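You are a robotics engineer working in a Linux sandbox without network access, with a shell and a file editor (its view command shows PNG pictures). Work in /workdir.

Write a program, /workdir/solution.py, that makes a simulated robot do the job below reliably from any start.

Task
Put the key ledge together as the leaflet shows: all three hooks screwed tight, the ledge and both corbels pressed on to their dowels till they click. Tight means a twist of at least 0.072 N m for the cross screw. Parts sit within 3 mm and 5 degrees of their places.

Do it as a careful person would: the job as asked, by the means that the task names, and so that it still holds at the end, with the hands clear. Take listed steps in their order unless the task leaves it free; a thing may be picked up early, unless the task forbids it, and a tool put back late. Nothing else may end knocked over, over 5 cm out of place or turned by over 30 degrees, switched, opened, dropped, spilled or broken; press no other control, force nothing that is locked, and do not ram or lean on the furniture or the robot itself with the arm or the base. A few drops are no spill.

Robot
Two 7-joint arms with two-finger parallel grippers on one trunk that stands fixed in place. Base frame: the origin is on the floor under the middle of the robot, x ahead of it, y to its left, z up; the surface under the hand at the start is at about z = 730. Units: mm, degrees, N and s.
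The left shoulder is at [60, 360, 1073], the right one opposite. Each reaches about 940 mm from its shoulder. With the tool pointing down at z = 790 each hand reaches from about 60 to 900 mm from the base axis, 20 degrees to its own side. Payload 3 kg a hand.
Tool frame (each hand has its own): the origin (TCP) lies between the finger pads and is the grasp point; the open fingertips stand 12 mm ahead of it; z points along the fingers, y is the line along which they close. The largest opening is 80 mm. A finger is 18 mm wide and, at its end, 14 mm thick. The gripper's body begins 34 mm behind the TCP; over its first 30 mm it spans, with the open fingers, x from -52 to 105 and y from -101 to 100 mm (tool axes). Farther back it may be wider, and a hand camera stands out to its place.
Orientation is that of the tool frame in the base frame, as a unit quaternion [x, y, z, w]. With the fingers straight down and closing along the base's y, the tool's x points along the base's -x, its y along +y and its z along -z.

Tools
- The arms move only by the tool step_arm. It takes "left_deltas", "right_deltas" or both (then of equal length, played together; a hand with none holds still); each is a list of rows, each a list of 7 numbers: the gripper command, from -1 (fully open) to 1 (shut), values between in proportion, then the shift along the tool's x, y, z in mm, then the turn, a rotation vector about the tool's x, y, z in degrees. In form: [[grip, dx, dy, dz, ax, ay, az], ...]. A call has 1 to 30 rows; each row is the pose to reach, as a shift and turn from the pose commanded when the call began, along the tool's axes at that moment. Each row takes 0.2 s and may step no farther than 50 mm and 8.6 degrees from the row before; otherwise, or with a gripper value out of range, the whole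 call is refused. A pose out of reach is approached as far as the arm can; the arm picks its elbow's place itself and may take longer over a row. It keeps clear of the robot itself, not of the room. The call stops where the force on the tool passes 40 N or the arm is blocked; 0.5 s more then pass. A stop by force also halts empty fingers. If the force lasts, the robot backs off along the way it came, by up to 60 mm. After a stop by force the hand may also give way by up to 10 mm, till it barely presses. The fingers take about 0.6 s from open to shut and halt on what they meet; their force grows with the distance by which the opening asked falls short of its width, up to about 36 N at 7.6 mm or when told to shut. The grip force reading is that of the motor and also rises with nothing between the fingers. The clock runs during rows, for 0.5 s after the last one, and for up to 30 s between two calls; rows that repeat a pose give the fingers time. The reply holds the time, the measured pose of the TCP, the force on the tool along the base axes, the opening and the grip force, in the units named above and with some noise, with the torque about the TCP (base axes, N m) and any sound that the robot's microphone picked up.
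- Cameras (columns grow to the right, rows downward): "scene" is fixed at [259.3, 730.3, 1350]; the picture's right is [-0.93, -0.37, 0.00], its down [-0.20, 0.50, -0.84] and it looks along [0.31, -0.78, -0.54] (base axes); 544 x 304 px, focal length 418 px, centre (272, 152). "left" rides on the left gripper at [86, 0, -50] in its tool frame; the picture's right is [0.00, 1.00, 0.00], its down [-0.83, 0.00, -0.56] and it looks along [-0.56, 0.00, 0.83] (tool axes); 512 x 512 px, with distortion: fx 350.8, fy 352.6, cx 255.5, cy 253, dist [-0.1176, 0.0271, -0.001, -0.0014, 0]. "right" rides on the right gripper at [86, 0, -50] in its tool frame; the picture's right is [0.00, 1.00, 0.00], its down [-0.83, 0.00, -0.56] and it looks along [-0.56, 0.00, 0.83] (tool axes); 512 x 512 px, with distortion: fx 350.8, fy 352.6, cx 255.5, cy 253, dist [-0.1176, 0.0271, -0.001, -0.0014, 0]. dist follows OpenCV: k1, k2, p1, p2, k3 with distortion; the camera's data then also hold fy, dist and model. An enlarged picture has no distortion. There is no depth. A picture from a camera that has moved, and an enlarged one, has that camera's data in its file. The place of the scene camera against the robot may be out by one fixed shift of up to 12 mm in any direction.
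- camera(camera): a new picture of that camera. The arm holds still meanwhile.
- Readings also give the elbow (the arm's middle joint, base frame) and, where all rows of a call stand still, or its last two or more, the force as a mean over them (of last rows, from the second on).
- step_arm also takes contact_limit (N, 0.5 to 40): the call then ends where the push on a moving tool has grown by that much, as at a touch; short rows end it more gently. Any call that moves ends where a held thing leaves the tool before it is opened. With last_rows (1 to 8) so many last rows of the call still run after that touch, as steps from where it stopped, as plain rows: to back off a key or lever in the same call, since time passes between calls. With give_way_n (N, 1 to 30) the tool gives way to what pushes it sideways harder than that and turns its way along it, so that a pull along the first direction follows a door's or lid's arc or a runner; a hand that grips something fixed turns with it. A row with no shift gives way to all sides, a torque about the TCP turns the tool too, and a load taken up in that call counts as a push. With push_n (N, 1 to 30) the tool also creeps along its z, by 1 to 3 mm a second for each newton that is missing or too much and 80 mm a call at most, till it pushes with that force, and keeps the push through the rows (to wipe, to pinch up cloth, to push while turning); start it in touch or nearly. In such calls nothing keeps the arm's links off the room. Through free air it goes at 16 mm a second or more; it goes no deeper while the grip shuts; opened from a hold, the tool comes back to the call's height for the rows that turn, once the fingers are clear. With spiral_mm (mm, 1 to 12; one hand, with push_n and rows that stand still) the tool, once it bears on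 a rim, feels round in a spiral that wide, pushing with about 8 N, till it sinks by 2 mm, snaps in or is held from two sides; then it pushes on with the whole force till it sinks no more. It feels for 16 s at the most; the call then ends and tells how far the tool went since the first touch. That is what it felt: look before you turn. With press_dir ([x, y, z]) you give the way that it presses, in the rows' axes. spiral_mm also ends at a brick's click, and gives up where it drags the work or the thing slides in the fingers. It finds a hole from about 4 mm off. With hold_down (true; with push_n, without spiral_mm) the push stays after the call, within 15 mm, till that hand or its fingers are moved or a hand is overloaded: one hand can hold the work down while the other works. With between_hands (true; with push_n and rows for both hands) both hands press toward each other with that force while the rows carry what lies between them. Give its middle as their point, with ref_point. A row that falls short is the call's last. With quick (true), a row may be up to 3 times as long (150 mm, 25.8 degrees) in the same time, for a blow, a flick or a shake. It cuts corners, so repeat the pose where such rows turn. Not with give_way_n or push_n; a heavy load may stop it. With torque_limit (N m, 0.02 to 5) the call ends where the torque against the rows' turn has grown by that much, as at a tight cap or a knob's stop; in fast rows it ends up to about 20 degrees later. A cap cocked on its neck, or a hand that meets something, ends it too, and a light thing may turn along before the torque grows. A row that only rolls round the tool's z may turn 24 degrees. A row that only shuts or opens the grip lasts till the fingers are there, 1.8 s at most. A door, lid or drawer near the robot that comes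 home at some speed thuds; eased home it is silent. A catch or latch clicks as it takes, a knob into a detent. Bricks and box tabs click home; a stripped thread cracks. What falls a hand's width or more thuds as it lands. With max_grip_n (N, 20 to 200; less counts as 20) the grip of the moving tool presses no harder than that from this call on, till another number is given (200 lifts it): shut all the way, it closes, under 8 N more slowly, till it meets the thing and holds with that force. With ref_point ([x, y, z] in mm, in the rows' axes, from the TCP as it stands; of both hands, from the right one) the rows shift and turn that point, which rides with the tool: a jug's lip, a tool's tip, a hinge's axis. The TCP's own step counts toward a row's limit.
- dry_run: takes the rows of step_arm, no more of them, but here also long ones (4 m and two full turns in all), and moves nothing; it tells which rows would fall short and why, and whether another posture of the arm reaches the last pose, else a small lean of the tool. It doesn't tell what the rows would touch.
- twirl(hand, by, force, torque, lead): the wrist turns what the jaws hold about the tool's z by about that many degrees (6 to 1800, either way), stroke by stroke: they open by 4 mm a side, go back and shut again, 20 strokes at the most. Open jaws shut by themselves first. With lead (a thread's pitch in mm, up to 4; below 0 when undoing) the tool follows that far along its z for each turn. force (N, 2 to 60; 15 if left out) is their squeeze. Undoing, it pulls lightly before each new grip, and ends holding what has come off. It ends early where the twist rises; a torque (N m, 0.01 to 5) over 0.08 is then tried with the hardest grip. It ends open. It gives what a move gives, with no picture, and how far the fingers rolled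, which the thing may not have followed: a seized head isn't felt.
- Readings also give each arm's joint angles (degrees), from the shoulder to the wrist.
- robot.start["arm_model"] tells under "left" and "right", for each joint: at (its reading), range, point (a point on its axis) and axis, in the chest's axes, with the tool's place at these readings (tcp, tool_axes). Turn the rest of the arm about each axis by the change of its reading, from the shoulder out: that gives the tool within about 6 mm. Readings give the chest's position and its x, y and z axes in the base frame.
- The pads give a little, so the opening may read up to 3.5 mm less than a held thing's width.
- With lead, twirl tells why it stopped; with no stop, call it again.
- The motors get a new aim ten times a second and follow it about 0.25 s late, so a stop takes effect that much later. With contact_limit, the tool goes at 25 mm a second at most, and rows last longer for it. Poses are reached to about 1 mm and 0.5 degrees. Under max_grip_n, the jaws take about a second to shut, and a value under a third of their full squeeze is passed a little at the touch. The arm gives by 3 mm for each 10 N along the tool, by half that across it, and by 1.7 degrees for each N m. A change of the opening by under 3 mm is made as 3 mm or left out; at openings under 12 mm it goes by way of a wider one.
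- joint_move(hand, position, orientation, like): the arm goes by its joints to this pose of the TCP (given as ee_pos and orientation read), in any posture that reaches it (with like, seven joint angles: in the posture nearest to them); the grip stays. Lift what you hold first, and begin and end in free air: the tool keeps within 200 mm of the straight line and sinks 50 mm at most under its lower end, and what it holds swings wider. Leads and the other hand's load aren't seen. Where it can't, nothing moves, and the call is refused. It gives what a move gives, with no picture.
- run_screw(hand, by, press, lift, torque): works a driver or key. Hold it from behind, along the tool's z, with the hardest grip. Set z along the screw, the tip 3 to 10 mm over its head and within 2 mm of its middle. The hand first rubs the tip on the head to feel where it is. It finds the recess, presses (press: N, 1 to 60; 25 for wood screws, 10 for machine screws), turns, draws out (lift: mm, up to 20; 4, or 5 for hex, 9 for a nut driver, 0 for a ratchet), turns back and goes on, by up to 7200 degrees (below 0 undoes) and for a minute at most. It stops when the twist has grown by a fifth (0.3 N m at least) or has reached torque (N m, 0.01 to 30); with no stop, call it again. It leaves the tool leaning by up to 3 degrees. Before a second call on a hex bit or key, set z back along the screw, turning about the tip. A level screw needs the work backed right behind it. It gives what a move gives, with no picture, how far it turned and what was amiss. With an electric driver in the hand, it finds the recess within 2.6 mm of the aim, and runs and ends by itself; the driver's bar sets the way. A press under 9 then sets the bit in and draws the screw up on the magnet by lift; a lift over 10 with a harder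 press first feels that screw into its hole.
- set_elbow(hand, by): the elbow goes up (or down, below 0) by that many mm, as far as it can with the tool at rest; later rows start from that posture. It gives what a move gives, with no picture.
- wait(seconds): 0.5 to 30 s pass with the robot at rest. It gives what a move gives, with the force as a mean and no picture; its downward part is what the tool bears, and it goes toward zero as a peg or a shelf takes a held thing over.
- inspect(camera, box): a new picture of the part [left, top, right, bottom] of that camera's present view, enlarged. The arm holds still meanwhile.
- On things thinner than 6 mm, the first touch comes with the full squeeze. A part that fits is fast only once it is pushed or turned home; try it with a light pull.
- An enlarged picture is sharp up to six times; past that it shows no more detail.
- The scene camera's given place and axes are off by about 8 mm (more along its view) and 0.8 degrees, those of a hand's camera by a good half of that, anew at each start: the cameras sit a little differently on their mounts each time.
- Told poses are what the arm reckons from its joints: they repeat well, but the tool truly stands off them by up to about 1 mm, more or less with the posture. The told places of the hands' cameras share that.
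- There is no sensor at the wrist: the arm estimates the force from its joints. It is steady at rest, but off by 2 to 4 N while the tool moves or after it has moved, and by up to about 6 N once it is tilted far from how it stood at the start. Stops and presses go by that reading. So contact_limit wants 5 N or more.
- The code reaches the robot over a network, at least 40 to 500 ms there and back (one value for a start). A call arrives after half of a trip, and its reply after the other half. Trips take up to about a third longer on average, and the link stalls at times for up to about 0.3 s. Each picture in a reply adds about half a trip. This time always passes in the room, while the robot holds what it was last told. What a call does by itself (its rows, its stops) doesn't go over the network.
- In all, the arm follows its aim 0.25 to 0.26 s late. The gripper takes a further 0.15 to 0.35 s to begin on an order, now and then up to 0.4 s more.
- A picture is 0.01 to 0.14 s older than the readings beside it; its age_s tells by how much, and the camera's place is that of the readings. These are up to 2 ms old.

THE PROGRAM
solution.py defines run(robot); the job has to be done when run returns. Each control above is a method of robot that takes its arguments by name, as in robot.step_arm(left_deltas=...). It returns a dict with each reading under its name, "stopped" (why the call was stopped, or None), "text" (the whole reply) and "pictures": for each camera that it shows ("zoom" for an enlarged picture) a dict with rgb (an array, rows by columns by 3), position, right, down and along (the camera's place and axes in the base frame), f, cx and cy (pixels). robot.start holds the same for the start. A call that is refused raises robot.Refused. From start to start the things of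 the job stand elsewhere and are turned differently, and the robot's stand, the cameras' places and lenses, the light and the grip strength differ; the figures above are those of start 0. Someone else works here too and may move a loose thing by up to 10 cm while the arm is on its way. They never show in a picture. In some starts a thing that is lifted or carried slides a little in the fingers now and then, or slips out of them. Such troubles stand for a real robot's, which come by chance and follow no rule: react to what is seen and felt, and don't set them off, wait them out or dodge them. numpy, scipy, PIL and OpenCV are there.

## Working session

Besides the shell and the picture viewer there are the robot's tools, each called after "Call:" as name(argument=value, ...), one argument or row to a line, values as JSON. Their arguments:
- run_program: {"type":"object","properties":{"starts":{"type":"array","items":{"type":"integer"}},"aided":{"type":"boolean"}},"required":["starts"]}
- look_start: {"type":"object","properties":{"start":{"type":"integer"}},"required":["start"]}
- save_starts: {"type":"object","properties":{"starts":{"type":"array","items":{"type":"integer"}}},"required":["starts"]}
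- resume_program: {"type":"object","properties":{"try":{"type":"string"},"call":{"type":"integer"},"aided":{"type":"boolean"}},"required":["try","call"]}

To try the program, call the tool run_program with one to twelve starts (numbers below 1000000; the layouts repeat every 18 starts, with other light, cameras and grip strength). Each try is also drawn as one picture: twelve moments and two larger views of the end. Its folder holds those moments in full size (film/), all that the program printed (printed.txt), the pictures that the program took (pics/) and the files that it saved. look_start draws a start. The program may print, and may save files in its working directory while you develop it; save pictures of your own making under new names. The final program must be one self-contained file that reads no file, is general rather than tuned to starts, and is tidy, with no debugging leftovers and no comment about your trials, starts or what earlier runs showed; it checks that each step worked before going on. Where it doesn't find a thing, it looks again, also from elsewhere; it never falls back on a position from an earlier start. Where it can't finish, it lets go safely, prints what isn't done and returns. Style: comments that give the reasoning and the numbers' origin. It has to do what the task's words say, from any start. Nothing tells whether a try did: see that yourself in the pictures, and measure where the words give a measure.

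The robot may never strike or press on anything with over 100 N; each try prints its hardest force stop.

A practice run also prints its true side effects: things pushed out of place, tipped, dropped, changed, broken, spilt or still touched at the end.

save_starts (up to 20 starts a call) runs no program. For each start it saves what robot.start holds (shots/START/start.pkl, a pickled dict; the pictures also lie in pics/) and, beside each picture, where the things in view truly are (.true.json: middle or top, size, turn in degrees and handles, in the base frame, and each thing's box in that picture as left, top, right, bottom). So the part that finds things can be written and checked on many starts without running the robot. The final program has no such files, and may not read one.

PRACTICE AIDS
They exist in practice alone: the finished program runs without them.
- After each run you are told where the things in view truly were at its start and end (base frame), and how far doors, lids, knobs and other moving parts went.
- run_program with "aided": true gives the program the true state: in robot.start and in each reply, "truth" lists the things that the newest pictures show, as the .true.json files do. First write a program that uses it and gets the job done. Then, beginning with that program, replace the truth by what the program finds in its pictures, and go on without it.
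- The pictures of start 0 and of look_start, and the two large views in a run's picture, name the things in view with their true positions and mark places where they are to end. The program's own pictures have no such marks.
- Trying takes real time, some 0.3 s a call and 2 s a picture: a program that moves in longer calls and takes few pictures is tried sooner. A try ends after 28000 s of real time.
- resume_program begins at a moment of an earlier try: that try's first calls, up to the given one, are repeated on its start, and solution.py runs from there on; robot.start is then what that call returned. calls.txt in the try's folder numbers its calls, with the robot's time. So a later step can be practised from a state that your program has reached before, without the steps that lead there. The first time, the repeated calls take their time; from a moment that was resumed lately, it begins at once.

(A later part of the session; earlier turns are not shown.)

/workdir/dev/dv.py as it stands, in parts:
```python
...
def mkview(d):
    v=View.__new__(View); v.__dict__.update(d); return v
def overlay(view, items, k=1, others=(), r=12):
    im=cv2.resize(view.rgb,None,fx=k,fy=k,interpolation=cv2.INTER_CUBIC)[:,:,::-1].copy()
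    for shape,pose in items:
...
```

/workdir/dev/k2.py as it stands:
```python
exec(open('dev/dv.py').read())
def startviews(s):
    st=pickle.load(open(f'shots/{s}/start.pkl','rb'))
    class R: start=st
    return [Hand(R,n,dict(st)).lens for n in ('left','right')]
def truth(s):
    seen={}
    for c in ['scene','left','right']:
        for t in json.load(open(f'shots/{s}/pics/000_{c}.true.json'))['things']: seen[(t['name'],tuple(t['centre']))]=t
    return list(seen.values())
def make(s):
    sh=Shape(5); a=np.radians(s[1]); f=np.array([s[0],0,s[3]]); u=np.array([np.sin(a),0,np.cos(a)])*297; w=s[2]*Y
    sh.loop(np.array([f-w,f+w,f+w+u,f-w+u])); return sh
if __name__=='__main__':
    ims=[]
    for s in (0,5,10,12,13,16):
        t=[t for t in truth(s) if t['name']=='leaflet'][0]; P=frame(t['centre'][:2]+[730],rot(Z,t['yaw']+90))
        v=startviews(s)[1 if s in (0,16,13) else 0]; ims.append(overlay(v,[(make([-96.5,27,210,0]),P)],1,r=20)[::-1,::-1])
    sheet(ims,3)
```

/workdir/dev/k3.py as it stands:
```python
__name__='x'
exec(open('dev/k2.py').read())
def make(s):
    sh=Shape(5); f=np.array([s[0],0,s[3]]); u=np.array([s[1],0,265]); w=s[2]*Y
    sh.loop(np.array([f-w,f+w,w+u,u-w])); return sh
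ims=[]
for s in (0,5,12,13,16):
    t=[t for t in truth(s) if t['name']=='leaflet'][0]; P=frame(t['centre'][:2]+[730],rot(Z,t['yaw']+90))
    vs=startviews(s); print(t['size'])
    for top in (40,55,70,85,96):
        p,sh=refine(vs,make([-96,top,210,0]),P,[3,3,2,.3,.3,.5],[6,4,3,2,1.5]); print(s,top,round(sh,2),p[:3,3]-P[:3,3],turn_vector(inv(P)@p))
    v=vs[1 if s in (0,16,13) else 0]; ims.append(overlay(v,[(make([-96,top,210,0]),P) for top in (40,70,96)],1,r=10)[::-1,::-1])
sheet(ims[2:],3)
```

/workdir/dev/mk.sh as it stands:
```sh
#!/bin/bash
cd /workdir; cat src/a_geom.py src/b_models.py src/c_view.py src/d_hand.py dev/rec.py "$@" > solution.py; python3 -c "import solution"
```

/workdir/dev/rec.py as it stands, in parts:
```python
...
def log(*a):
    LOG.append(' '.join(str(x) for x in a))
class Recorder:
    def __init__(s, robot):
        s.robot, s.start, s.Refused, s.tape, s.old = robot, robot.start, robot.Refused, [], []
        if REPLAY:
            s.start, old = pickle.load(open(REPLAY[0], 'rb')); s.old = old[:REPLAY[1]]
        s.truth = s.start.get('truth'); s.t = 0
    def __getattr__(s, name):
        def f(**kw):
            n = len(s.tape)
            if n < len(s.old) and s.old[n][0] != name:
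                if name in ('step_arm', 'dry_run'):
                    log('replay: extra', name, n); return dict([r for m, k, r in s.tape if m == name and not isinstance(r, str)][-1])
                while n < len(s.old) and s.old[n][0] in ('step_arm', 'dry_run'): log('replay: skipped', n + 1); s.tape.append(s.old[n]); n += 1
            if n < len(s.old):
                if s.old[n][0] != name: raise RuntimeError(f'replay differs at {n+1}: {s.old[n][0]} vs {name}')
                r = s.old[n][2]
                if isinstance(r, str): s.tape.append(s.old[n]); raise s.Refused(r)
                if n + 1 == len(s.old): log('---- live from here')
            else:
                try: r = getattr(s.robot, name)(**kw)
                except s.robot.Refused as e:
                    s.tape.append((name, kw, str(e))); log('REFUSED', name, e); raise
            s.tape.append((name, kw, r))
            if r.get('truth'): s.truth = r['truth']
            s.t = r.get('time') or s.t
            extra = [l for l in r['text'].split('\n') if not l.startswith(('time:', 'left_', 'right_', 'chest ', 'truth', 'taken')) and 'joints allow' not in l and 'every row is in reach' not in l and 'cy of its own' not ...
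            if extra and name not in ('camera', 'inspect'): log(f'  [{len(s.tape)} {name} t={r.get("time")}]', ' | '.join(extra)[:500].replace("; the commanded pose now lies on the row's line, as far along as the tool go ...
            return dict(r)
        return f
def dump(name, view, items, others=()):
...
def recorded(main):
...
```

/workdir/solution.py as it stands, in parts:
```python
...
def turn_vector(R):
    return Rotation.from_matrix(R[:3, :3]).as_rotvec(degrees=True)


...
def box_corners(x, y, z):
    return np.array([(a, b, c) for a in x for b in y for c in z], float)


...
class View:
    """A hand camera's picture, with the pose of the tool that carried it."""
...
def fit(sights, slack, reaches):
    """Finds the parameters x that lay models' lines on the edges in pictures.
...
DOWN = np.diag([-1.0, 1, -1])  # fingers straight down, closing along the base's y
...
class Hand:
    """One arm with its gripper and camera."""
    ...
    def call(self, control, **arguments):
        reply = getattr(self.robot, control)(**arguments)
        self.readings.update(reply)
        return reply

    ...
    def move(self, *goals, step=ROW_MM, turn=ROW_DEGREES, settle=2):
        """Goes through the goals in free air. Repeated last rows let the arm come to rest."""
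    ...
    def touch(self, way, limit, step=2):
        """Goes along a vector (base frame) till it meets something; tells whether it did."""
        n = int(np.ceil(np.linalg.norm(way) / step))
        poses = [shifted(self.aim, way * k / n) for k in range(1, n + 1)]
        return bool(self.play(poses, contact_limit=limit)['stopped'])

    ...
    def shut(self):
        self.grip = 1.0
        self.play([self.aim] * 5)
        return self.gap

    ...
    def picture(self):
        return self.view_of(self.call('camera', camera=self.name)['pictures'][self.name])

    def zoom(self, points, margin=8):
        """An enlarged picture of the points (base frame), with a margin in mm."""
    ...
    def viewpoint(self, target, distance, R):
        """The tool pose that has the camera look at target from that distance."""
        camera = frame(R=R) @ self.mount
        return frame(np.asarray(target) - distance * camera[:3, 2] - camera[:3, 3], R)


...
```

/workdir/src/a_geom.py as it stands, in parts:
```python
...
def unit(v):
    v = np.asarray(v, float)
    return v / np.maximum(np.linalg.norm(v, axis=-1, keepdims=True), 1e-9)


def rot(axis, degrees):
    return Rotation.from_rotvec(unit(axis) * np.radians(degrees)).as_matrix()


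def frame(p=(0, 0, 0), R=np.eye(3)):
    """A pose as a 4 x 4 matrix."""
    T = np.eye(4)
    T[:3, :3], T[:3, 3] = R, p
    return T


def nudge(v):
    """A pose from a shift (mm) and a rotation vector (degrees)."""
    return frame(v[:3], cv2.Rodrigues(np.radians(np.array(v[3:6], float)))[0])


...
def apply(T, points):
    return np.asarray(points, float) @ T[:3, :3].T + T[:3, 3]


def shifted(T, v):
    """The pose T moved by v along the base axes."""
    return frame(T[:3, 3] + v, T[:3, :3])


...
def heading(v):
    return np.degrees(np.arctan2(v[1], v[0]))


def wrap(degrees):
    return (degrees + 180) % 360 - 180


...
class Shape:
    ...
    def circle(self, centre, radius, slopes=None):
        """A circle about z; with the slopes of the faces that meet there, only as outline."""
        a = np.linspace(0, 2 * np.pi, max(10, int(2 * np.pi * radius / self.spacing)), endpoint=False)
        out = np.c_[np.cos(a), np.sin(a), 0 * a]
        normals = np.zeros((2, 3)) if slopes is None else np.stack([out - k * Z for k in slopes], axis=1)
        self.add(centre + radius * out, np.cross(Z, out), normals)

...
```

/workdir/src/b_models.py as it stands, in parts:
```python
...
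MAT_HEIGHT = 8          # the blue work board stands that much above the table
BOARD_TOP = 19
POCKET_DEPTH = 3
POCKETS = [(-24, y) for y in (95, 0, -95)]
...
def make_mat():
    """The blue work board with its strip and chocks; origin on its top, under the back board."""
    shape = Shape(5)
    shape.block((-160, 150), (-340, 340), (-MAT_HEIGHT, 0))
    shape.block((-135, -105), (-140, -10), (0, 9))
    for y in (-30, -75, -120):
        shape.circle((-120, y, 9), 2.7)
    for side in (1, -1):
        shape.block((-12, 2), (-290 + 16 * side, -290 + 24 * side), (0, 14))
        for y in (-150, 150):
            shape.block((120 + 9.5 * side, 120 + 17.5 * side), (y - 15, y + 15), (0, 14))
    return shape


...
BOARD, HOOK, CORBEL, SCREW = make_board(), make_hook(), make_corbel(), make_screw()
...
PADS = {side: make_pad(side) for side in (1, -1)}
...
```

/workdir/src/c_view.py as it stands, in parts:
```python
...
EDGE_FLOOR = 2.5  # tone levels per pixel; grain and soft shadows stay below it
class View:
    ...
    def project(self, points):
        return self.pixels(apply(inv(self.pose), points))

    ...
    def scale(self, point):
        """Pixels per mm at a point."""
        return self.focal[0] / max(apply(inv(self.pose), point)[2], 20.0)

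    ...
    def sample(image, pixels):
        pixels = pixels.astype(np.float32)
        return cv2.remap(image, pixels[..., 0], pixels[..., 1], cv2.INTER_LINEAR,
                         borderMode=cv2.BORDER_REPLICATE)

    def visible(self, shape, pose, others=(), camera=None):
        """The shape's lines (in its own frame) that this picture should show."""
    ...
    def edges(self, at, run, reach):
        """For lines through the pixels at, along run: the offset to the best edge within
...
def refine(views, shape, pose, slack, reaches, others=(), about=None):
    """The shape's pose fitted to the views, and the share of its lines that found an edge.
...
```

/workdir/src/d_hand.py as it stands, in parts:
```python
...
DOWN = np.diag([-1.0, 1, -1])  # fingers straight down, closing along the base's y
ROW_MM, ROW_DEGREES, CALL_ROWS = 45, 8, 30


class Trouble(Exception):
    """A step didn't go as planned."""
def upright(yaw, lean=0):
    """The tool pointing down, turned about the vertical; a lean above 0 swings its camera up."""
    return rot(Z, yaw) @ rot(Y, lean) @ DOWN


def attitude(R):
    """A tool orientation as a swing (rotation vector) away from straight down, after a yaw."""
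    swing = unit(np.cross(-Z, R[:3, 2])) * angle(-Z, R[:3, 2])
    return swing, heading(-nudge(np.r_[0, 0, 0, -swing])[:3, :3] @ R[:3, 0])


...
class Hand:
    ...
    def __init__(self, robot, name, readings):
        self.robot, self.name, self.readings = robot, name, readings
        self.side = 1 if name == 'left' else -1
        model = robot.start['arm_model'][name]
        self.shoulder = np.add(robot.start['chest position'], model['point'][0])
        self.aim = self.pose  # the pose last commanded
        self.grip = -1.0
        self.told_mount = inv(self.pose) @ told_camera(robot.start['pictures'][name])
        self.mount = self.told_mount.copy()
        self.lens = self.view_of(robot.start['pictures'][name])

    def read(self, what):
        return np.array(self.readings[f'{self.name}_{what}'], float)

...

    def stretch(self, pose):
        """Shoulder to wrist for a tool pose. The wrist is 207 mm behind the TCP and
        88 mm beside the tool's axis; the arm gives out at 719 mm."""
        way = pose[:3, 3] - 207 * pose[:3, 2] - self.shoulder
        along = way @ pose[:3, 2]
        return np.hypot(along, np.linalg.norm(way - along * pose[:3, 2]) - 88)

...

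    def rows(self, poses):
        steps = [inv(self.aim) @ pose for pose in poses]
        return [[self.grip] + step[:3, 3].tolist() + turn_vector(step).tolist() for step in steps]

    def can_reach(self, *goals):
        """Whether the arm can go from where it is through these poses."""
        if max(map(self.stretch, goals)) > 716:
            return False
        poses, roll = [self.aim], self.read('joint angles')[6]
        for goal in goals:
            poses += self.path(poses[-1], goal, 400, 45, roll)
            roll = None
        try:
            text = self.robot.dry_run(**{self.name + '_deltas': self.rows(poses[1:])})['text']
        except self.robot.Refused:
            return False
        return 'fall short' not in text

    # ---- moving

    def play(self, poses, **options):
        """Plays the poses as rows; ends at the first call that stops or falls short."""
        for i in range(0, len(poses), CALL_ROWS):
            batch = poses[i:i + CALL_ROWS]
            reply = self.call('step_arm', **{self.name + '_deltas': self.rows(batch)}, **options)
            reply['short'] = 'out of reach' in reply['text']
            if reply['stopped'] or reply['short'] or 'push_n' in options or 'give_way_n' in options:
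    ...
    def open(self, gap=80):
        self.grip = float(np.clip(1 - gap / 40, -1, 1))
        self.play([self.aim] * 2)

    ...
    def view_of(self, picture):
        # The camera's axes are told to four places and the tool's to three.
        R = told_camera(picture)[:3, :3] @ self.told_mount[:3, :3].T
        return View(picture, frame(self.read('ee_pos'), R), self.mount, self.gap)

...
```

View /workdir/dev/m.png

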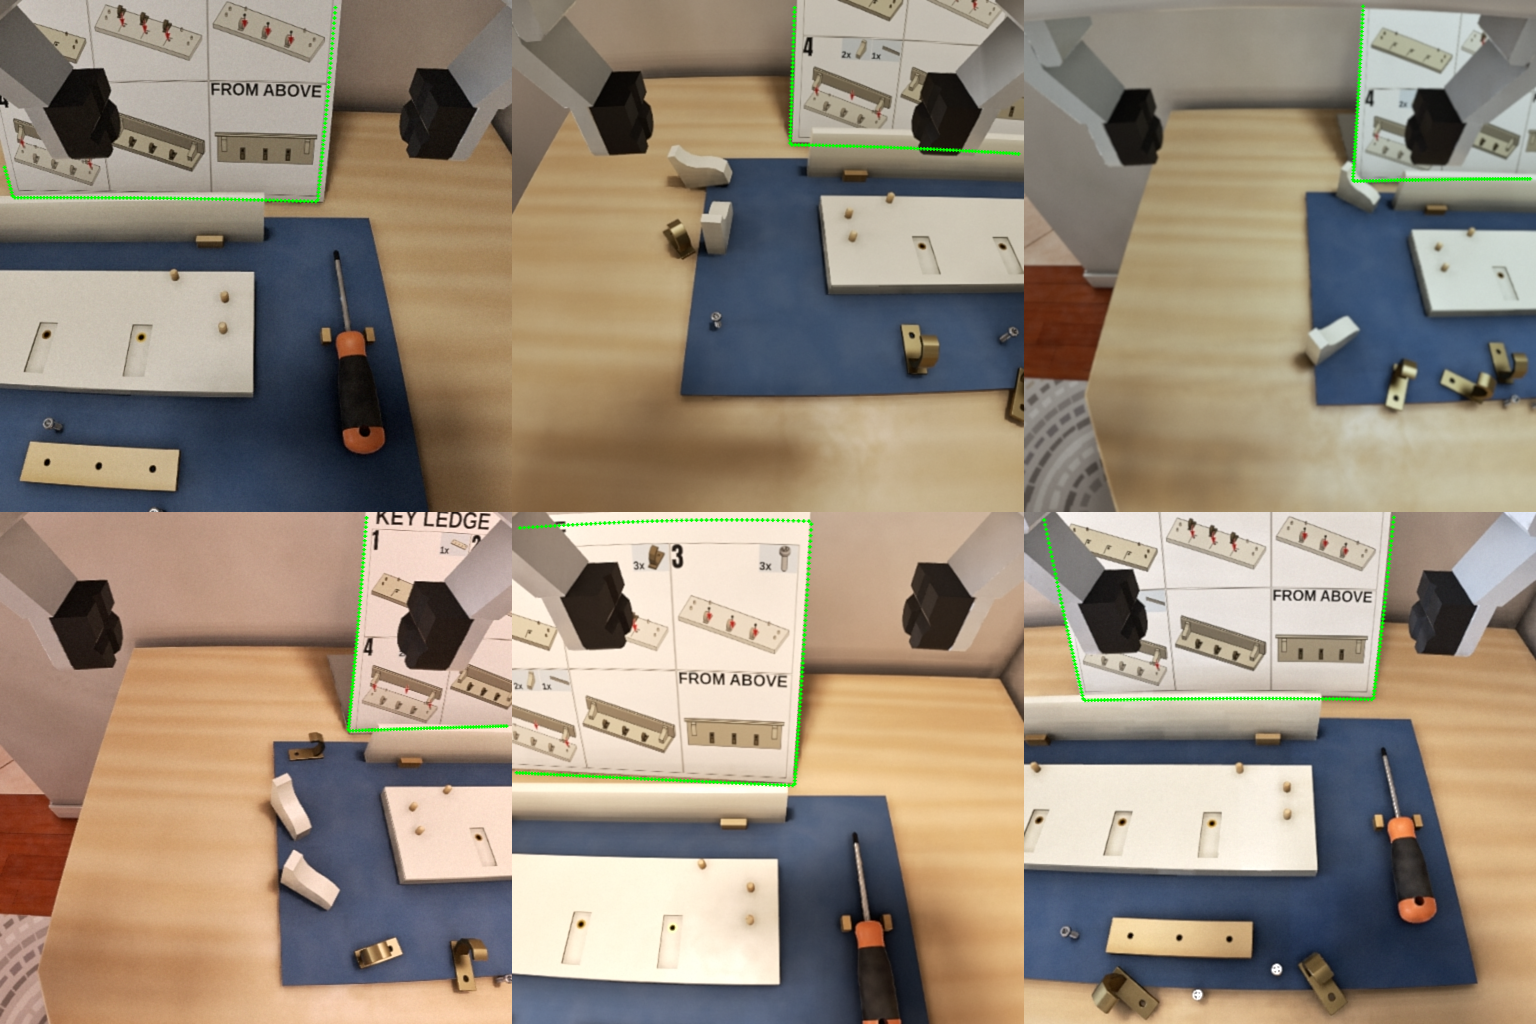

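```bash
cd /workdir; sed -i 's/\[6,4,3,2,1.5\])/[6,4,3,2,1.5],about=P)/' dev/k3.py; python3 dev/k3.py
```

```text
[420.0, 193.0, 265.0]
0 40 0.43 [ 1.8  -0.27 -1.3 ] [ 0.28 -0.    0.01]
0 55 0.51 [ 1.52 -0.45 -0.77] [ 0.48 -0.03  0.15]
0 70 0.45 [ 0.67 -0.67  0.1 ] [ 0.56 -0.03  0.18]
0 85 0.41 [-0.54 -1.05  1.14] [ 0.54 -0.05  0.06]
0 96 0.33 [-1.19 -0.76  1.42] [0.29 0.04 0.05]
[420.0, 193.0, 265.0]
5 40 0.64 [-3.58 -2.37 -0.79] [-0.08  0.14  0.12]
5 55 0.71 [-5.8  -2.37  2.23] [ 0.15 -0.04  0.07]
5 70 0.55 [-3.06  2.1  -0.86] [ 0.04 -0.25  0.21]
5 85 0.48 [-1.53 -1.61 -2.92] [ 0.1  -0.01  0.35]
5 96 0.48 [-3.15 -1.94 -0.96] [ 0.18 -0.03  0.34]
[420.0, 193.0, 265.0]
12 40 0.5 [-1.44 -1.89  1.79] [-0.46  0.24 -0.39]
12 55 0.54 [-3.08 -1.72  4.21] [ 0.15  0.19 -0.76]
12 70 0.54 [-4.06 -1.85  5.18] [ 0.65  0.08 -0.88]
12 85 0.28 [-1.2   1.23  1.41] [0.16 0.02 0.72]
12 96 0.29 [0.09 0.84 0.43] [ 0.24  0.02 -0.09]
[420.0, 193.0, 265.0]
13 40 0.54 [-0.87  1.98  1.35] [ 0.05  0.04 -0.01]
13 55 0.63 [-0.82  1.78  1.24] [0.13 0.03 0.  ]
13 70 0.62 [-0.77  1.56  1.09] [ 0.2   0.01 -0.01]
13 85 0.62 [-0.75  1.3   1.01] [ 0.25  0.   -0.04]
13 96 0.61 [-0.76  1.13  0.96] [ 0.27 -0.   -0.07]
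[420.0, 193.0, 265.0]
16 40 0.9 [-1.62  2.12 -2.36] [-0.21  0.21 -0.31]
16 55 0.97 [-3.47  1.94 -0.29] [ 0.08  0.04 -0.08]
16 70 0.94 [ 0.39 -0.78 -3.65] [ 0.34 -0.27  0.13]
16 85 0.83 [-1.57 -1.38 -1.81] [ 0.1  -0.23 -0.18]
16 96 0.76 [-2.26 -1.3  -1.2 ] [ 0.06 -0.18 -0.19]
```

```bash
cd /workdir; python3 - <<'EOF'
import re
p='src/d_hand.py'; s=open(p).read()
a=s.index('    def stretch(self, pose):'); b=s.index('    def rows(self, poses):')
s=s[:a]+'''    def wrist(self, tools):
        """For tool poses: the wrist's middle, its distance from the shoulder, and about what the
        last joint reads. The wrist is 207 mm behind the TCP and 88 mm beside the tool's axis, on
        the side of the elbow, which the arm keeps some 290 mm above the line to the shoulder."""
        axes = tools[..., :3, :3]
        back = tools[..., :3, 3] - 207 * axes[..., 2]
        direct = np.einsum('...ij,...i->...j', axes, self.shoulder - back)
        elbow = 0.65 * direct + 290 * axes[..., 2, :]
        middle = back + 88 * np.einsum('...ij,...j->...i', axes, unit(elbow * (1, 1, 0)))
        stretch = np.hypot(np.hypot(direct[..., 0], direct[..., 1]) - 88, direct[..., 2])
        bend = np.degrees(np.arccos(-unit(elbow)[..., 2]))
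        return middle, stretch, wrap(self.side * heading(elbow) - ROLL_MIDDLE), bend

    def strain(self, tools):
        """How awkward tool poses are for the arm; infinite where it can't take them."""
        _, stretch, roll, bend = self.wrist(tools)
        lean = np.degrees(np.arccos(np.clip(-tools[..., 2, 2], -1, 1)))
        over = lambda value, easy, most: np.where(value > most, np.inf, np.maximum(value - easy, 0) / (most - easy))
        return ((lean / 30) ** 2 + over(lean, 60, 75) + over(stretch, 685, ARM_LENGTH - 6)
                + 2 * over(np.abs(roll), 115, ROLL_RANGE - 14) + 2 * over(bend, 85, 110) + over(-bend, -25, -10))

    def path(self, start, goal, step_mm=ROW_MM, step_degrees=ROW_DEGREES):
        """Poses on a straight line to goal; the yaw goes the way round that the last joint can."""
        (swing0, yaw0), (swing1, yaw1) = attitude(start), attitude(goal)
        shift, tilt, turn = goal[:3, 3] - start[:3, 3], swing1 - swing0, wrap(yaw1 - yaw0)

        def poses(turn):
            n = np.ceil(max(np.linalg.norm(shift) / step_mm, (np.linalg.norm(tilt) + abs(turn)) / step_degrees, 1))
            return [nudge(np.r_[start[:3, 3] + t * shift, swing0 + t * tilt]) @ frame(R=upright(yaw0 + t * turn))
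                    for t in np.arange(1, n + 1) / n]

        rolls = self.wrist(np.array([start] + poses(turn)))[2]
        if np.abs(np.diff(rolls)).max() > 180 and abs(turn) > 25:
            turn -= 360 * np.sign(turn)
        return poses(turn)

'''+s[b:]
a=s.index('    def can_reach(self'); b=s.index('    # ---- moving')
s=s[:a]+'''    def can_reach(self, *goals):
        """Whether the arm can go from where it is through these poses."""
        poses = [self.aim]
        for goal in goals:
            poses += self.path(poses[-1], goal, 400, 45)
        try:
            text = self.robot.dry_run(**{self.name + '_deltas': self.rows(poses[1:])})['text']
        except self.robot.Refused:
            return False
        return 'fall short' not in text

'''+s[b:]
s=s.replace('''        poses, roll = [self.aim], self.read('joint angles')[6]
        for goal in goals:
            poses += self.path(poses[-1], goal, step, turn, roll) + [goal]
            roll = None
''','''        poses = [self.aim]
        for goal in goals:
            poses += self.path(poses[-1], goal, step, turn) + [goal]
''')
s=s.replace('''ROW_MM, ROW_DEGREES, CALL_ROWS = 45, 8, 30
''','''ROW_MM, ROW_DEGREES, CALL_ROWS = 45, 8, 30
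ARM_LENGTH = 719                    # shoulder to wrist, from the arm's model
ROLL_MIDDLE, ROLL_RANGE = -45, 164  # of the last joint, from the arm's model
''')
s=s.replace("self.lens = self.view_of(robot.start['pictures'][name])","self.lens = self.view_of(robot.start['pictures'][name])")
open(p,'w').write(s)
EOF
cat > src/e_bench.py <<'EOF'


# ---------------------------------------------------------------------- bench

class Relief:
    """The height of the highest solid over each square millimetre of the table."""

    CORNER, SIZE = np.array([200, -750]), np.array([1000, 1500])

    def __init__(self, table, solids, holes=()):
        heights = np.full(self.SIZE, table, np.float32)
        for shape, pose in solids:
            for corners, planes in zip(shape.pieces, shape.planes):
                cells = self.cells(apply(pose, corners))
                (i0, j0), (i1, j1) = cells.min(axis=0), cells.max(axis=0) + 1
                x, y = np.mgrid[i0:i1, j0:j1] + self.CORNER[:, None, None]
                top, bottom = np.full(x.shape, np.inf), np.full(x.shape, -np.inf)
                for normal, offset in zip(planes[:, :3] @ pose[:3, :3].T, planes[:, 3]):
                    level = ((normal @ pose[:3, 3] - offset - x * normal[0] - y * normal[1])
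                             / np.copysign(max(abs(normal[2]), 1e-6), normal[2]))
                    top, bottom = ((top, np.maximum(bottom, level)) if np.signbit(normal[2])
                                   else (np.minimum(top, level), bottom))
                heights[i0:i1, j0:j1] = np.maximum(heights[i0:i1, j0:j1], np.where(top >= bottom, top, table))
        for floor in holes:
            cv2.circle(heights, self.cells(floor)[::-1].tolist(), 5, float(floor[2]), -1)
        self.grown = {0: heights}

    def cells(self, points):
        return np.clip(np.rint(points[..., :2] - self.CORNER), 0, self.SIZE - 1).astype(int)

    def height(self, points, beside=0):
        """Of the highest solid within that many mm beside each point."""
        if beside not in self.grown:
            self.grown[beside] = cv2.dilate(self.grown[0], disc(beside))
        cells = self.cells(points)
        return self.grown[beside][cells[..., 0], cells[..., 1]]

    def room(self, points, beside=0):
        """How far a set of points could sink."""
        return (points[..., 2] - self.height(points, beside)).min(axis=-1)

    def settle(self, shape, pose):
        return shifted(pose, -Z * self.room(apply(pose, shape.skin)))
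EOF
cat > src/f_find.py <<'EOF'


# -------------------------------------------------------------------- finding

class EdgeMap:
    """For eight directions, how surely such an edge lies within slack (mm, near a point) of each
    pixel of a view. Edges of the solids that are already known count for nothing."""

    def __init__(self, view, point, slack, known=()):
        self.view, self.known = view, view.fingers + list(known)
        self.shrink = min(1.0, 3 / (slack * view.scale(point)))
        tones = cv2.resize(view.tones, None, fx=self.shrink, fy=self.shrink, interpolation=cv2.INTER_AREA)
        gx, gy = cv2.Sobel(tones, -1, 1, 0) / 8, cv2.Sobel(tones, -1, 0, 1) / 8
        xx, xy, yy = (gx * gx).sum(axis=2), (gx * gy).sum(axis=2), (gy * gy).sum(axis=2)
        sure = np.clip((np.sqrt(xx + yy) - EDGE_FLOOR) / (1.5 * EDGE_FLOOR), 0, 1)
        twice = np.arctan2(2 * xy, xx - yy)
        reach = disc(max(1, round(0.6 * slack * view.scale(point) * self.shrink)))
        self.layers = np.array([cv2.GaussianBlur(cv2.dilate(
            sure * np.maximum(np.cos(twice - k * np.pi / 4), 0), reach), (0, 0), 1) for k in range(8)])

    def cells(self, points):
        pixels = self.view.project(points)
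        cells = np.clip((pixels + 0.5) * self.shrink, 0, np.array(self.layers.shape[:0:-1]) - 1).astype(int)
        return cells[..., 1], cells[..., 0], self.view.inside(pixels)

    def rate(self, shape, pose, shifts, others=()):
        """For the shape at pose plus each shift: mm of its lines that meet an edge, less those that don't."""
        points, tangents = self.view.visible(shape, shifted(pose, np.median(shifts, axis=0)), others)
        stride = 1 + len(points) // 90
        points, tangents = apply(pose, points[::stride]), tangents[::stride] @ pose[:3, :3].T
        run = self.view.project(points + tangents) - self.view.project(points)
        rows, columns, inside = self.cells(points + shifts[:, None])
        sure = self.layers[np.rint(heading(run) / 22.5 + 4).astype(int) % 8, rows, columns]
        return ((2 * sure - 1) * inside).sum(axis=1) * stride * shape.spacing


def grid(reach, step, axes=(X, Y)):
    steps = np.arange(-(reach // step), reach // step + 1) * step
    return np.array(list(product(steps, repeat=len(axes)))) @ np.array(axes)


def search(views, shape, poses, shifts, slack, others=()):
    """Of the poses, each with all shifts, the one whose lines lie best on the views' edges."""
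    maps = [EdgeMap(view, poses[0][:3, 3], slack) for view in views]
    rates = np.array([sum(m.rate(shape, pose, shifts, m.view.fingers + list(others)) for m in maps) for pose in poses])
    i, j = np.unravel_index(rates.argmax(), rates.shape)
    return shifted(poses[i], shifts[j])


def find_board(views, table):
    """The back board, which lies about the middle of the one big blue thing; None without that."""
    cell = 4
    ground = np.stack(np.meshgrid(np.arange(300, 1150, cell), np.arange(-750, 750, cell), [table + MAT_HEIGHT]),
                      axis=-1)[:, :, 0]
    blue = np.zeros(ground.shape[:2], np.uint8)
    for view in views:
        pixels = view.project(ground)
        red, _, tone = view.sample(cv2.blur(view.rgb, (3, 3)), pixels).astype(float).transpose(2, 0, 1)
        blue |= view.inside(pixels) & (tone > 1.45 * red + 8)  # whites stay under 1.25 in any light
    blue = cv2.morphologyEx(cv2.morphologyEx(blue, cv2.MORPH_OPEN, disc(1)), cv2.MORPH_CLOSE, disc(4))
    count, labels, stats, _ = cv2.connectedComponentsWithStats(blue)
    if count < 2:
        return None
    mat = ground[labels == 1 + stats[1:, cv2.CC_STAT_AREA].argmax()]
    middle, (a, b), yaw = cv2.minAreaRect(mat[:, :2].astype(np.float32))
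    yaw += 90 * (a > b)
    poses = [frame([*middle, table + MAT_HEIGHT], rot(Z, yaw + flip + turn)) for flip in (0, 180) for turn in range(-6, 7, 2)]
    board = search(views, BOARD, poses, grid(80, 5), 7)
    shares = [refine([view], BOARD, board, [6, 6, 1, 0.5, 0.5, 1], [10, 8, 6, 4, 3, 2, 1.5])[1] for view in views]
    return board if max(shares) > 0.6 else None
EOF
cat > dev/k4.py <<'EOF'
__name__='x'
exec(open('dev/k2.py').read())
import time
for s in range(18):
    t0=time.time(); b=find_board(startviews(s),730); t=[t for t in truth(s) if t['name']=='back board'][0]
    print(s,None if b is None else (b[:3,3]-t['centre'],round(heading(b[:,0]),1)),round(time.time()-t0,1))
EOF
python3 dev/k4.py
```

```text
0 (array([ -4.,  -1., -15.]), np.float64(-0.0)) 0.4
1 None 0.3
2 (array([ -1.,  -1., -15.]), np.float64(-2.0)) 0.4
3 (array([ -6.27,  -0.05, -15.  ]), np.float64(-0.4)) 0.4
4 None 0.3
5 (array([ -2.6 ,  94.86, -15.  ]), np.float64(-1.8)) 0.4
6 None 0.3
7 None 0.0
8 (array([  0.,  -4., -15.]), np.float64(-0.0)) 0.5
9 None 0.0
10 (array([ -1.28,   4.93, -15.  ]), np.float64(1.2)) 0.4
11 (array([ -8.,   0., -15.]), np.float64(0.0)) 0.4
12 None 0.0
13 None 0.3
14 (array([ -1.,  -4., -15.]), np.float64(0.0)) 0.4
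15 (array([ -3.  ,   2.09, -15.  ]), np.float64(-1.0)) 0.4
16 (array([ -2.,   4., -15.]), np.float64(-0.0)) 0.4
17 (array([ -2.,   2., -15.]), np.float64(-0.0)) 0.5
```

```bash
cd /workdir; cat > dev/k5.py <<'EOF'
__name__='x'
exec(open('dev/k2.py').read())
for s in range(18):
    t=[t for t in truth(s) if t['name']=='back board'][0]; B=frame(t['centre'][:2]+[738]); out=[]
    for v,side in zip(startviews(s),(1,-1)):
        o=[]
        for pts in (grid(40,8)+(-40,side*260,0),grid(20,4)+(25,side*50,19),grid(40,8)+(-40,side*400,-8)):
            px=v.project(apply(B,pts)); px=px[v.inside(px)]
            if len(px): c=np.median(v.sample(v.rgb,px[None])[0],axis=0); o.append(f'{c} {c[2]/c[0]:.2f}')
        out.append(' '.join(o))
    print(s,' | '.join(out))
EOF
python3 dev/k5.py
```

```text
0 [54. 68. 91.] 1.69 [202. 193. 175.] 0.87 [176. 145. 105.] 0.60 | [36. 43. 56.] 1.56 [200. 192. 176.] 0.88 [157. 127.  90.] 0.57
1 [49. 61. 80.] 1.63 [184. 175. 156.] 0.85 [164. 132.  92.] 0.56 | [44. 51. 62.] 1.41 [227. 215. 193.] 0.85 [163. 126.  85.] 0.52
2 [ 67.  80. 109.] 1.63 [232. 218. 204.] 0.88 [202. 165. 124.] 0.61 | [57. 67. 87.] 1.53 [214. 207. 194.] 0.91 [182. 155. 116.] 0.64
3 [54. 69. 97.] 1.80 [200. 195. 185.] 0.93 [167. 141. 108.] 0.65 | [ 66.  80. 107.] 1.62 [232. 222. 210.] 0.91 [208.  180.  141.5] 0.68
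4 [60. 71. 95.] 1.58 [216. 199. 183.] 0.85 [182. 145. 109.] 0.60 | [58. 66. 84.] 1.45 [213. 197. 181.] 0.85 [183. 147. 108.] 0.59
5 [ 62.  78. 101.] 1.63 [204. 197. 180.] 0.88 [182. 155. 112.] 0.62 | [45. 53. 64.] 1.42 [181. 170. 153.] 0.85 [168. 141. 101.] 0.60
6 [ 81.  96. 120.] 1.48 [188. 158. 116.] 0.62 | [ 70.  81. 101.] 1.44 [222. 211. 193.] 0.87 [204. 176. 131.] 0.64
7 [71. 77. 89.] 1.25 [199. 154. 102.] 0.51 | [52. 60. 69.] 1.33 [191. 182. 159.] 0.83 [164. 139.  94.] 0.57
8 [ 58.  75. 108.] 1.86 [199. 194. 189.] 0.95 [174. 147. 116.] 0.67 | [58. 70. 94.] 1.62 [206. 197. 188.] 0.91 [172. 147. 115.] 0.67
9 [ 74.  86. 101.] 1.36 [217. 206. 182.] 0.84 [191. 165. 120.] 0.63 | [81. 90. 97.] 1.20 [227. 213. 187.] 0.82 [209.  176.  123.5] 0.59
10 [ 60.  83. 115.] 1.92 [205. 215. 208.] 1.01 [182. 170. 134.] 0.74 | [21. 27. 36.] 1.71 [204. 201. 187.] 0.92 [169. 145. 105.] 0.62
11 [ 72.  90. 120.] 1.67 [205. 179. 139.] 0.68 | [ 72.  87. 108.] 1.50 [236. 231. 217.] 0.92 [206.5 184.  145.5] 0.70
12 [ 80.  86. 110.] 1.38 [253. 225. 204.] 0.81 [221. 177. 134.] 0.61 | [56. 57. 70.] 1.25 [208. 186. 166.] 0.80 [210.  169.  122.5] 0.58
13 [ 75.  89. 114.] 1.52 [212. 209. 196.] 0.92 [191. 170. 132.] 0.69 | [54. 60. 70.] 1.30 [255. 250. 226.] 0.89 [184. 138.  92.] 0.50
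14 [44. 63. 92.] 2.09 [179. 187. 178.] 0.99 [159. 144. 110.] 0.69 | [42. 52. 70.] 1.67 [185. 180. 167.] 0.90 [157. 132.  97.] 0.62
15 [ 70.  89. 120.] 1.71 [231. 226. 215.] 0.93 [202. 176. 136.] 0.67 | [67. 80. 99.] 1.48 [213. 207. 194.] 0.91 [192. 168. 127.] 0.66
16 [49. 62. 86.] 1.76 [213. 204. 189.] 0.89 [137. 110.  83.] 0.61 | [54. 63. 83.] 1.54 [244. 235. 218.] 0.89 [214. 175. 129.] 0.60
17 [ 67.  84. 115.] 1.72 [224. 215. 202.] 0.90 [210. 178. 137.] 0.65 | [60. 72. 95.] 1.58 [222. 217. 207.] 0.93 [196. 173. 137.] 0.70
```

```bash
cd /workdir; python3 - <<'EOF'
p='src/f_find.py'; s=open(p).read()
a=s.index('def find_board(views, table):')
s=s[:a]+'''def find_board(views, table):
    """The back board, which lies about the middle of the blue mat; None if it isn't seen."""
    ground = np.stack(np.broadcast_arrays(*np.mgrid[300:1150:4, -750:750:4], table + MAT_HEIGHT), axis=-1)
    blueness = np.zeros(ground.shape[:2])
    for view in views:
        pixels = view.project(ground)
        red, _, blue = view.sample(cv2.blur(view.rgb, (3, 3)), pixels).astype(float).transpose(2, 0, 1)
        blueness = np.maximum(blueness, view.inside(pixels) * blue / (red + 3))
    # How blue the mat looks depends on the light: take the limit that gives it its true size.
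    boxes = []
    for limit in (1.0, 1.1, 1.25, 1.5):
        mask = cv2.morphologyEx((blueness > limit).astype(np.uint8), cv2.MORPH_OPEN, disc(2))
        count, labels, stats, _ = cv2.connectedComponentsWithStats(cv2.morphologyEx(mask, cv2.MORPH_CLOSE, disc(4)))
        if count > 1:
            cells = ground[labels == 1 + stats[1:, cv2.CC_STAT_AREA].argmax()]
            middle, size, yaw = cv2.minAreaRect(cells[:, :2].astype(np.float32))
            boxes.append((np.abs(np.sort(size) - MAT_SIZE).sum(), middle, yaw + 90 * (size[0] > size[1])))
    if not boxes or min(boxes)[0] > 150:
        return None
    _, middle, yaw = min(boxes)
    poses = [frame([*middle, table + MAT_HEIGHT], rot(Z, yaw + flip + turn))
             for flip in (0, 180) for turn in range(-6, 7, 2)]
    board = search(views, BOARD, poses, grid(60, 5), 7)
    shares = [refine([view], BOARD, board, [6, 6, 1, 0.5, 0.5, 1], [10, 8, 6, 4, 3, 2, 1.5])[1] for view in views]
    return board if max(shares) > 0.6 else None
'''
open(p,'w').write(s)
p='src/b_models.py'; s=open(p).read()
s=s.replace("BOARD_TOP = 19\n","MAT_SIZE = (310, 680)\nSTRIP_HOLES = [(-120, y, 0) for y in (-30, -75, -120)]\nBOARD_TOP = 19\n")
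s=s.replace('''    for y in (-30, -75, -120):
        shape.circle((-120, y, 9), 2.7)
''','''    for floor in STRIP_HOLES:
        shape.circle(floor + 9 * Z, 2.7)
''')
open(p,'w').write(s)
p='dev/rec.py'; s=open(p).read()
s=s.replace("            s.tape.append((name, kw, r))\n","            s.tape.append((name, kw, r if n < len(s.old) else pack(r)))\n")
s=s.replace("                if n + 1 == len(s.old): log('---- live from here')\n","                if n + 1 == len(s.old): log('---- live from here')\n")
s=s.replace("            return dict(r)\n        return f","            return unpack(r)\n        return f")
s=s.replace("class Recorder:","""def pack(r):
    return {**r, 'pictures': {k: {**p, 'rgb': cv2.imencode('.png', p['rgb'])[1]} for k, p in (r.get('pictures') or {}).items()}}
def unpack(r):
    return {**r, 'pictures': {k: {**p, 'rgb': p['rgb'] if p['rgb'].ndim == 3 else cv2.imdecode(p['rgb'], 1)} for k, p in (r.get('pictures') or {}).items()}}
def vpack(v):
    d = dict(v.__dict__); d.pop('tones'); d['rgb'] = cv2.imencode('.png', v.rgb)[1]; return d
class Recorder:""")
open(p,'w').write(s)
p='dev/dv.py'; s=open(p).read()
s=s.replace("    v=View.__new__(View); v.__dict__.update(d); return v","""    v=View.__new__(View); v.__dict__.update(d)
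    if v.rgb.ndim<3: v.rgb=cv2.imdecode(v.rgb,1); v.tones=cv2.GaussianBlur(16*np.sqrt(v.rgb.astype(np.float32)+4),(0,0),0.7)
    return v""")
open(p,'w').write(s)
EOF
cat > dev/mk.sh <<'EOF'
#!/bin/bash
cd /workdir; cat src/[a-z]_*.py dev/rec.py "$@" > solution.py; python3 -c "import solution"
EOF
cat > dev/e8.py <<'EOF'
def calibrate(hand, board, views):
    m0=hand.mount
    place=lambda v:(lambda x:(frame(x[6:9])@board@frame(R=rot(Z,x[9])),v.tool@m0@nudge(x)))
    x,t=fit([(v,BOARD,place(v),v.fingers) for v in views],[5,5,8,1,1,1,5,5,2,1],[10,10,8,6,4,3,2,1,1])
    log(hand.name,'BA',x,t[:,0]/np.maximum(t[:,1],1))
    board=place(views[0])(x)[0]; m0=m0@nudge(x)
    hand.mount=m0
    hand.open(24); fv=[hand.zoom(apply(hand.pose,box_corners((-9,9),(-24,24),(-6,12))),2)]
    hand.open(70); fv+=[hand.zoom(apply(hand.pose,box_corners((-9,9),sorted((35*s,49*s)),(-6,12))),4) for s in (1,-1)]
    pad=lambda v,s:(lambda x:(frame(s*v.gap/2*Y),m0@nudge(x)))
    x,t=fit([(v,BOARD,place(v),v.fingers) for v in views]+[(v,PADS[s],pad(v,s),()) for v in fv for s in (1,-1)],[3,3,3,.5,.5,.5,3,3,3,1],[2,2,1.5,1,.7,.5,.4,.3])
    log(hand.name,'joint',x,t[:,0]/np.maximum(t[:,1],1))
    board=place(views[0])(x)[0]; hand.mount=m0@nudge(x); log(' board',board[:3,3],turn_vector(board),'mount',hand.mount[:3,3])
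    for v in views: v.mount=hand.mount
    return board,fv
def main(robot):
    rd=dict(robot.start); L,R=Hand(robot,'left',rd),Hand(robot,'right',rd); out={}
    for h in (L,R): h.move(frame((420,h.side*190,1090),DOWN),settle=3)
    out['first']=[L.picture(),R.picture()]; T=list(robot.truth or [])
    b0=find_board(out['first'],730); log('first',b0[:3,3],turn_vector(b0))
    for h,o in ((R,L),(L,R)):
        o.move(frame((380,o.side*470,1030),DOWN)); views=[]
        for x,y,yaw,lean,d in ((-40,300,0,-10,320),(0,300,-80,-10,320),(-110,130,-60,-5,300),(-110,130,70,-5,300),(-10,110,70,0,190),(-10,110,-80,0,190),(-10,80,0,25,260)):
            G=h.viewpoint(apply(b0,(x,h.side*y,15)),d,upright(h.side*yaw,lean))
            while not np.isfinite(h.strain(G)): G=shifted(G,10*unit((h.shoulder-G[:3,3])*(1,1,0))); log('  pulled in')
            h.move(G,settle=3); views.append(h.picture()); T+=robot.truth or []
        b,fv=calibrate(h,b0,views); out[h.name]=views; out[h.name+'pads']=fv; out[h.name+'board']=b
    out={k:[vpack(v) for v in x] if isinstance(x,list) else x for k,x in out.items()}
    out['truth']=list({(t['name'],tuple(t['centre'])):t for t in T}.values())
    pickle.dump(out,open('views.pkl','wb'))
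    # where the fingers end
    P=np.r_[apply(b,(-215,230,0))[:2],0]
    if all(np.hypot(*(np.array(t['centre'][:2])-P[:2]+(30,0)))>130 for t in out['truth']):
        L.shut()
        for lean in (0,30,45,-25):
            G=frame(P+(0,0,730+25),upright(180,-lean)) if lean<0 else frame(P+(0,0,730+25),upright(0,lean)); G=frame(G[:3,3],upright(-90,lean))
            L.move(shifted(G,100*Z),G,settle=3); hit=L.touch(-20*Z,6,0.7); L.call('wait',seconds=.5); log('touch',lean,hit,L.pose[2,3]-730,L.read('force'),L.gap); L.move(shifted(L.aim,100*Z))
run=recorded(main)
EOF
dev/mk.sh dev/e8.py
```

```text
(no output)
```

Call:
run_program(
  starts=[0,2,3,5,6,8,9,10,12,14,15,17],
  aided=true,
)

```text
start 0: the simulator could not run this start; take another

start 2: the simulator could not run this start; take another

start 3: the simulator could not run this start; take another

start 5: the simulator could not run this start; take another

start 6: the simulator could not run this start; take another

start 8: the simulator could not run this start; take another

start 9: the simulator could not run this start; take another

start 10: the simulator could not run this start; take another

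start 12: the simulator could not run this start; take another

start 14: the simulator could not run this start; take another

start 15: the simulator could not run this start; take another

start 17: the simulator could not run this start; take another
```

```bash
cd /workdir; ls runs | tail -15; free -m; ps aux --sort=-rss | head -8 | cut -c1-160
```

```text
017_start0
018_start7
019_start0
020_start0
020_start10
020_start12
020_start14
020_start15
020_start17
020_start2
020_start3
020_start5
020_start6
020_start8
020_start9
               total        used        free      shared  buff/cache   available
Mem:            3987         281        3802          13          54        3705
Swap:              0           0           0
USER       PID %CPU %MEM    VSZ   RSS TTY      STAT START   TIME COMMAND
root         1  0.3  0.3  65480 13508 ?        S<Ll 07:05   1:09 /process_api --firecracker-init --addr 0.0.0.0:2024 --max-ws-buffer-size 32768 --block-local-co
agent     8899  0.0  0.1   7112  4228 ?        R    12:36   0:00 ps aux --sort=-rss
agent     8901  0.0  0.0   7696  3288 ?        S    12:36   0:00 cut -c1-160
agent     8900  0.0  0.0   7696  3212 ?        S    12:36   0:00 head -8
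agent      444  0.0  0.0   5948  3180 ?        Ss   07:05   0:00 bash /dev/fd/3
agent     8892  0.0  0.0   5948  3172 ?        S    12:36   0:00 bash /dev/fd/3
```

```bash
cd /workdir; for d in runs/020_*; do echo $d; ls -la --time-style=full-iso $d | cut -c24-120 | tail -n +2; done | head -70; uptime; dmesg 2>/dev/null | tail -5
```

```text
runs/020_start0
nt  4096 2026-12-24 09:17:27.828467073 +0000 .
nt  4096 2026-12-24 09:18:51.632470136 +0000 ..
nt  4096 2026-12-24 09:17:49.005402402 +0000 .link
nt  4096 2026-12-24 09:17:49.004590622 +0000 pics
nt     0 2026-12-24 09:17:27.808467072 +0000 printed.txt
nt 43878 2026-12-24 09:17:27.368821712 +0000 solution.py
runs/020_start10
nt  4096 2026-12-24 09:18:10.152468620 +0000 .
nt  4096 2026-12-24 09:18:51.632470136 +0000 ..
nt  4096 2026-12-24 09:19:09.344470783 +0000 .link
nt  4096 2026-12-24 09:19:09.329157154 +0000 pics
nt     0 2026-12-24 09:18:10.084468617 +0000 printed.txt
nt 43878 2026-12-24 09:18:09.622045623 +0000 solution.py
runs/020_start12
nt  4096 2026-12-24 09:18:09.500468596 +0000 .
nt  4096 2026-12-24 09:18:51.632470136 +0000 ..
nt  4096 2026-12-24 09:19:12.668470904 +0000 .link
nt  4096 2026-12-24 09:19:12.656136046 +0000 pics
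nt     0 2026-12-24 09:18:09.492468595 +0000 printed.txt
nt 43878 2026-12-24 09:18:09.000935150 +0000 solution.py
runs/020_start14
nt  4096 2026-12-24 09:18:47.556469987 +0000 .
nt  4096 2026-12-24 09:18:51.632470136 +0000 ..
nt  4096 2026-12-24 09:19:07.604470719 +0000 .link
nt  4096 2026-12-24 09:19:07.600435647 +0000 pics
nt     0 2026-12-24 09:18:47.392469981 +0000 printed.txt
nt 43878 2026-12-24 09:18:46.954315328 +0000 solution.py
runs/020_start15
nt  4096 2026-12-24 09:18:11.212468658 +0000 .
nt  4096 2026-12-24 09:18:51.632470136 +0000 ..
nt  4096 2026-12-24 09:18:33.564469475 +0000 .link
nt  4096 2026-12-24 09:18:33.560513306 +0000 pics
nt     0 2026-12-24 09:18:11.198672759 +0000 printed.txt
nt 43878 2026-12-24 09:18:10.729337377 +0000 solution.py
runs/020_start17
nt  4096 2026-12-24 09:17:27.192425402 +0000 .
nt  4096 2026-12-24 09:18:51.632470136 +0000 ..
nt  4096 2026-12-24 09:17:50.272467893 +0000 .link
nt  4096 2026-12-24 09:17:50.268930167 +0000 pics
nt     0 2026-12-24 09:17:27.192425402 +0000 printed.txt
nt 43878 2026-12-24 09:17:26.696365262 +0000 solution.py
runs/020_start2
nt  4096 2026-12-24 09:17:26.972467041 +0000 .
nt  4096 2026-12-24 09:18:51.632470136 +0000 ..
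nt  4096 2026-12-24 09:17:49.279284346 +0000 .link
nt  4096 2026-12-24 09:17:49.278500016 +0000 pics
nt     0 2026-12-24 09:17:26.972467041 +0000 printed.txt
nt 43878 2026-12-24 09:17:26.516481582 +0000 solution.py
runs/020_start3
nt  4096 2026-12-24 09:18:50.916470109 +0000 .
nt  4096 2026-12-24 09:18:51.632470136 +0000 ..
nt  4096 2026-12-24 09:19:12.740470907 +0000 .link
nt  4096 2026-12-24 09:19:12.732921171 +0000 pics
nt     0 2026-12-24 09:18:50.776470104 +0000 printed.txt
nt 43878 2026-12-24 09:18:50.278124040 +0000 solution.py
runs/020_start5
nt  4096 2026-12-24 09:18:52.228470157 +0000 .
nt  4096 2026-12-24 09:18:51.632470136 +0000 ..
nt  4096 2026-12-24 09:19:48.136472201 +0000 .link
nt  4096 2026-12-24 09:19:48.120514792 +0000 pics
nt     0 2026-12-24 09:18:52.108470153 +0000 printed.txt
nt 43878 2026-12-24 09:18:51.645941208 +0000 solution.py
runs/020_start6
nt  4096 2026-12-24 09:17:26.729005490 +0000 .
nt  4096 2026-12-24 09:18:51.632470136 +0000 ..
nt  4096 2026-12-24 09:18:32.708469444 +0000 .link
nt  4096 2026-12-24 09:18:32.704879247 +0000 pics
nt     0 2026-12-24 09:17:26.729005490 +0000 printed.txt
nt 43878 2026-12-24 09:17:26.194099882 +0000 solution.py
 12:36:21 up  5:31,  0 users,  load average: 12.63, 19.57, 19.85
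```

Call:
run_program(
  starts=[6,9],
  aided=true,
)

```text
start 6: the simulator could not run this start; take another

start 9: the simulator could not run this start; take another
```

```bash
cd /workdir; awk 'NR%3==1' dev/mon.txt | head -40; ls runs | tail -2; cat runs/02*/log.txt
```

```text
12:36:36 avail 3704 load 9.83 | 
12:36:51 avail 3702 load 7.65 | 
12:37:06 avail 3702 load 5.96 | 
12:37:21 avail 3702 load 4.64 | 
12:37:36 avail 3702 load 3.61 | 
12:37:51 avail 3702 load 2.81 | 
12:38:06 avail 3702 load 2.19 | 
12:38:21 avail 3522 load 1.78 | agent:97M:10% agent:97M:11% 
12:38:36 avail 3461 load 1.47 | agent:130M:4% agent:127M:4% 
12:38:51 avail 3405 load 1.21 | agent:157M:4% agent:156M:4% 
12:39:06 avail 3392 load 1.59 | agent:165M:26% agent:163M:30% 
12:39:21 avail 3388 load 1.68 | agent:167M:46% agent:166M:43% 
12:39:36 avail 3377 load 1.75 | agent:174M:54% agent:170M:56% 
12:39:52 avail 3371 load 1.81 | agent:176M:61% agent:172M:63% 
12:40:07 avail 3368 load 1.85 | agent:179M:66% agent:174M:68% 
12:40:22 avail 3363 load 1.89 | agent:181M:70% agent:176M:72% 
12:40:37 avail 3358 load 1.91 | agent:183M:73% agent:179M:75% 
12:40:52 avail 3354 load 1.93 | agent:186M:76% agent:181M:77% 
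12:41:07 avail 3349 load 1.95 | agent:188M:78% agent:183M:79% 
12:41:22 avail 3349 load 1.96 | agent:190M:80% agent:186M:81% 
12:41:37 avail 3342 load 1.97 | agent:193M:81% agent:188M:82% 
12:41:53 avail 3338 load 2.06 | agent:195M:82% agent:190M:83% 
12:42:08 avail 3334 load 2.04 | agent:197M:83% agent:193M:84% 
12:42:23 avail 3329 load 2.03 | agent:199M:84% agent:195M:85% 
12:42:38 avail 3325 load 2.03 | agent:201M:85% agent:197M:86% 
12:42:53 avail 3321 load 2.09 | agent:203M:85% agent:199M:86% 
12:43:08 avail 3317 load 2.15 | agent:205M:86% agent:201M:86% 
12:43:23 avail 3312 load 2.10 | agent:208M:87% agent:203M:87% 
12:43:38 avail 3307 load 2.08 | agent:210M:87% agent:205M:87% 
12:43:54 avail 3300 load 2.06 | agent:212M:88% agent:207M:88% 
12:44:09 avail 3295 load 2.05 | agent:214M:88% agent:210M:88% 
12:44:24 avail 3293 load 2.04 | agent:217M:89% agent:212M:89% 
12:44:39 avail 3289 load 2.03 | agent:219M:89% agent:214M:89% 
12:44:54 avail 3284 load 2.02 | agent:221M:89% agent:217M:90% 
12:45:09 avail 3279 load 2.02 | agent:224M:90% agent:219M:90% 
12:45:24 avail 3275 load 2.01 | agent:226M:90% agent:221M:90% 
12:45:39 avail 3270 load 2.01 | agent:228M:90% agent:223M:91% 
12:45:54 avail 3265 load 2.01 | agent:231M:91% agent:226M:91% 
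12:46:10 avail 3257 load 2.00 | agent:233M:91% agent:228M:91% 
12:46:25 avail 3253 load 2.00 | agent:236M:91% agent:231M:91% 
021_start6
021_start9cat: 'runs/02*/log.txt': No such file or directory
```

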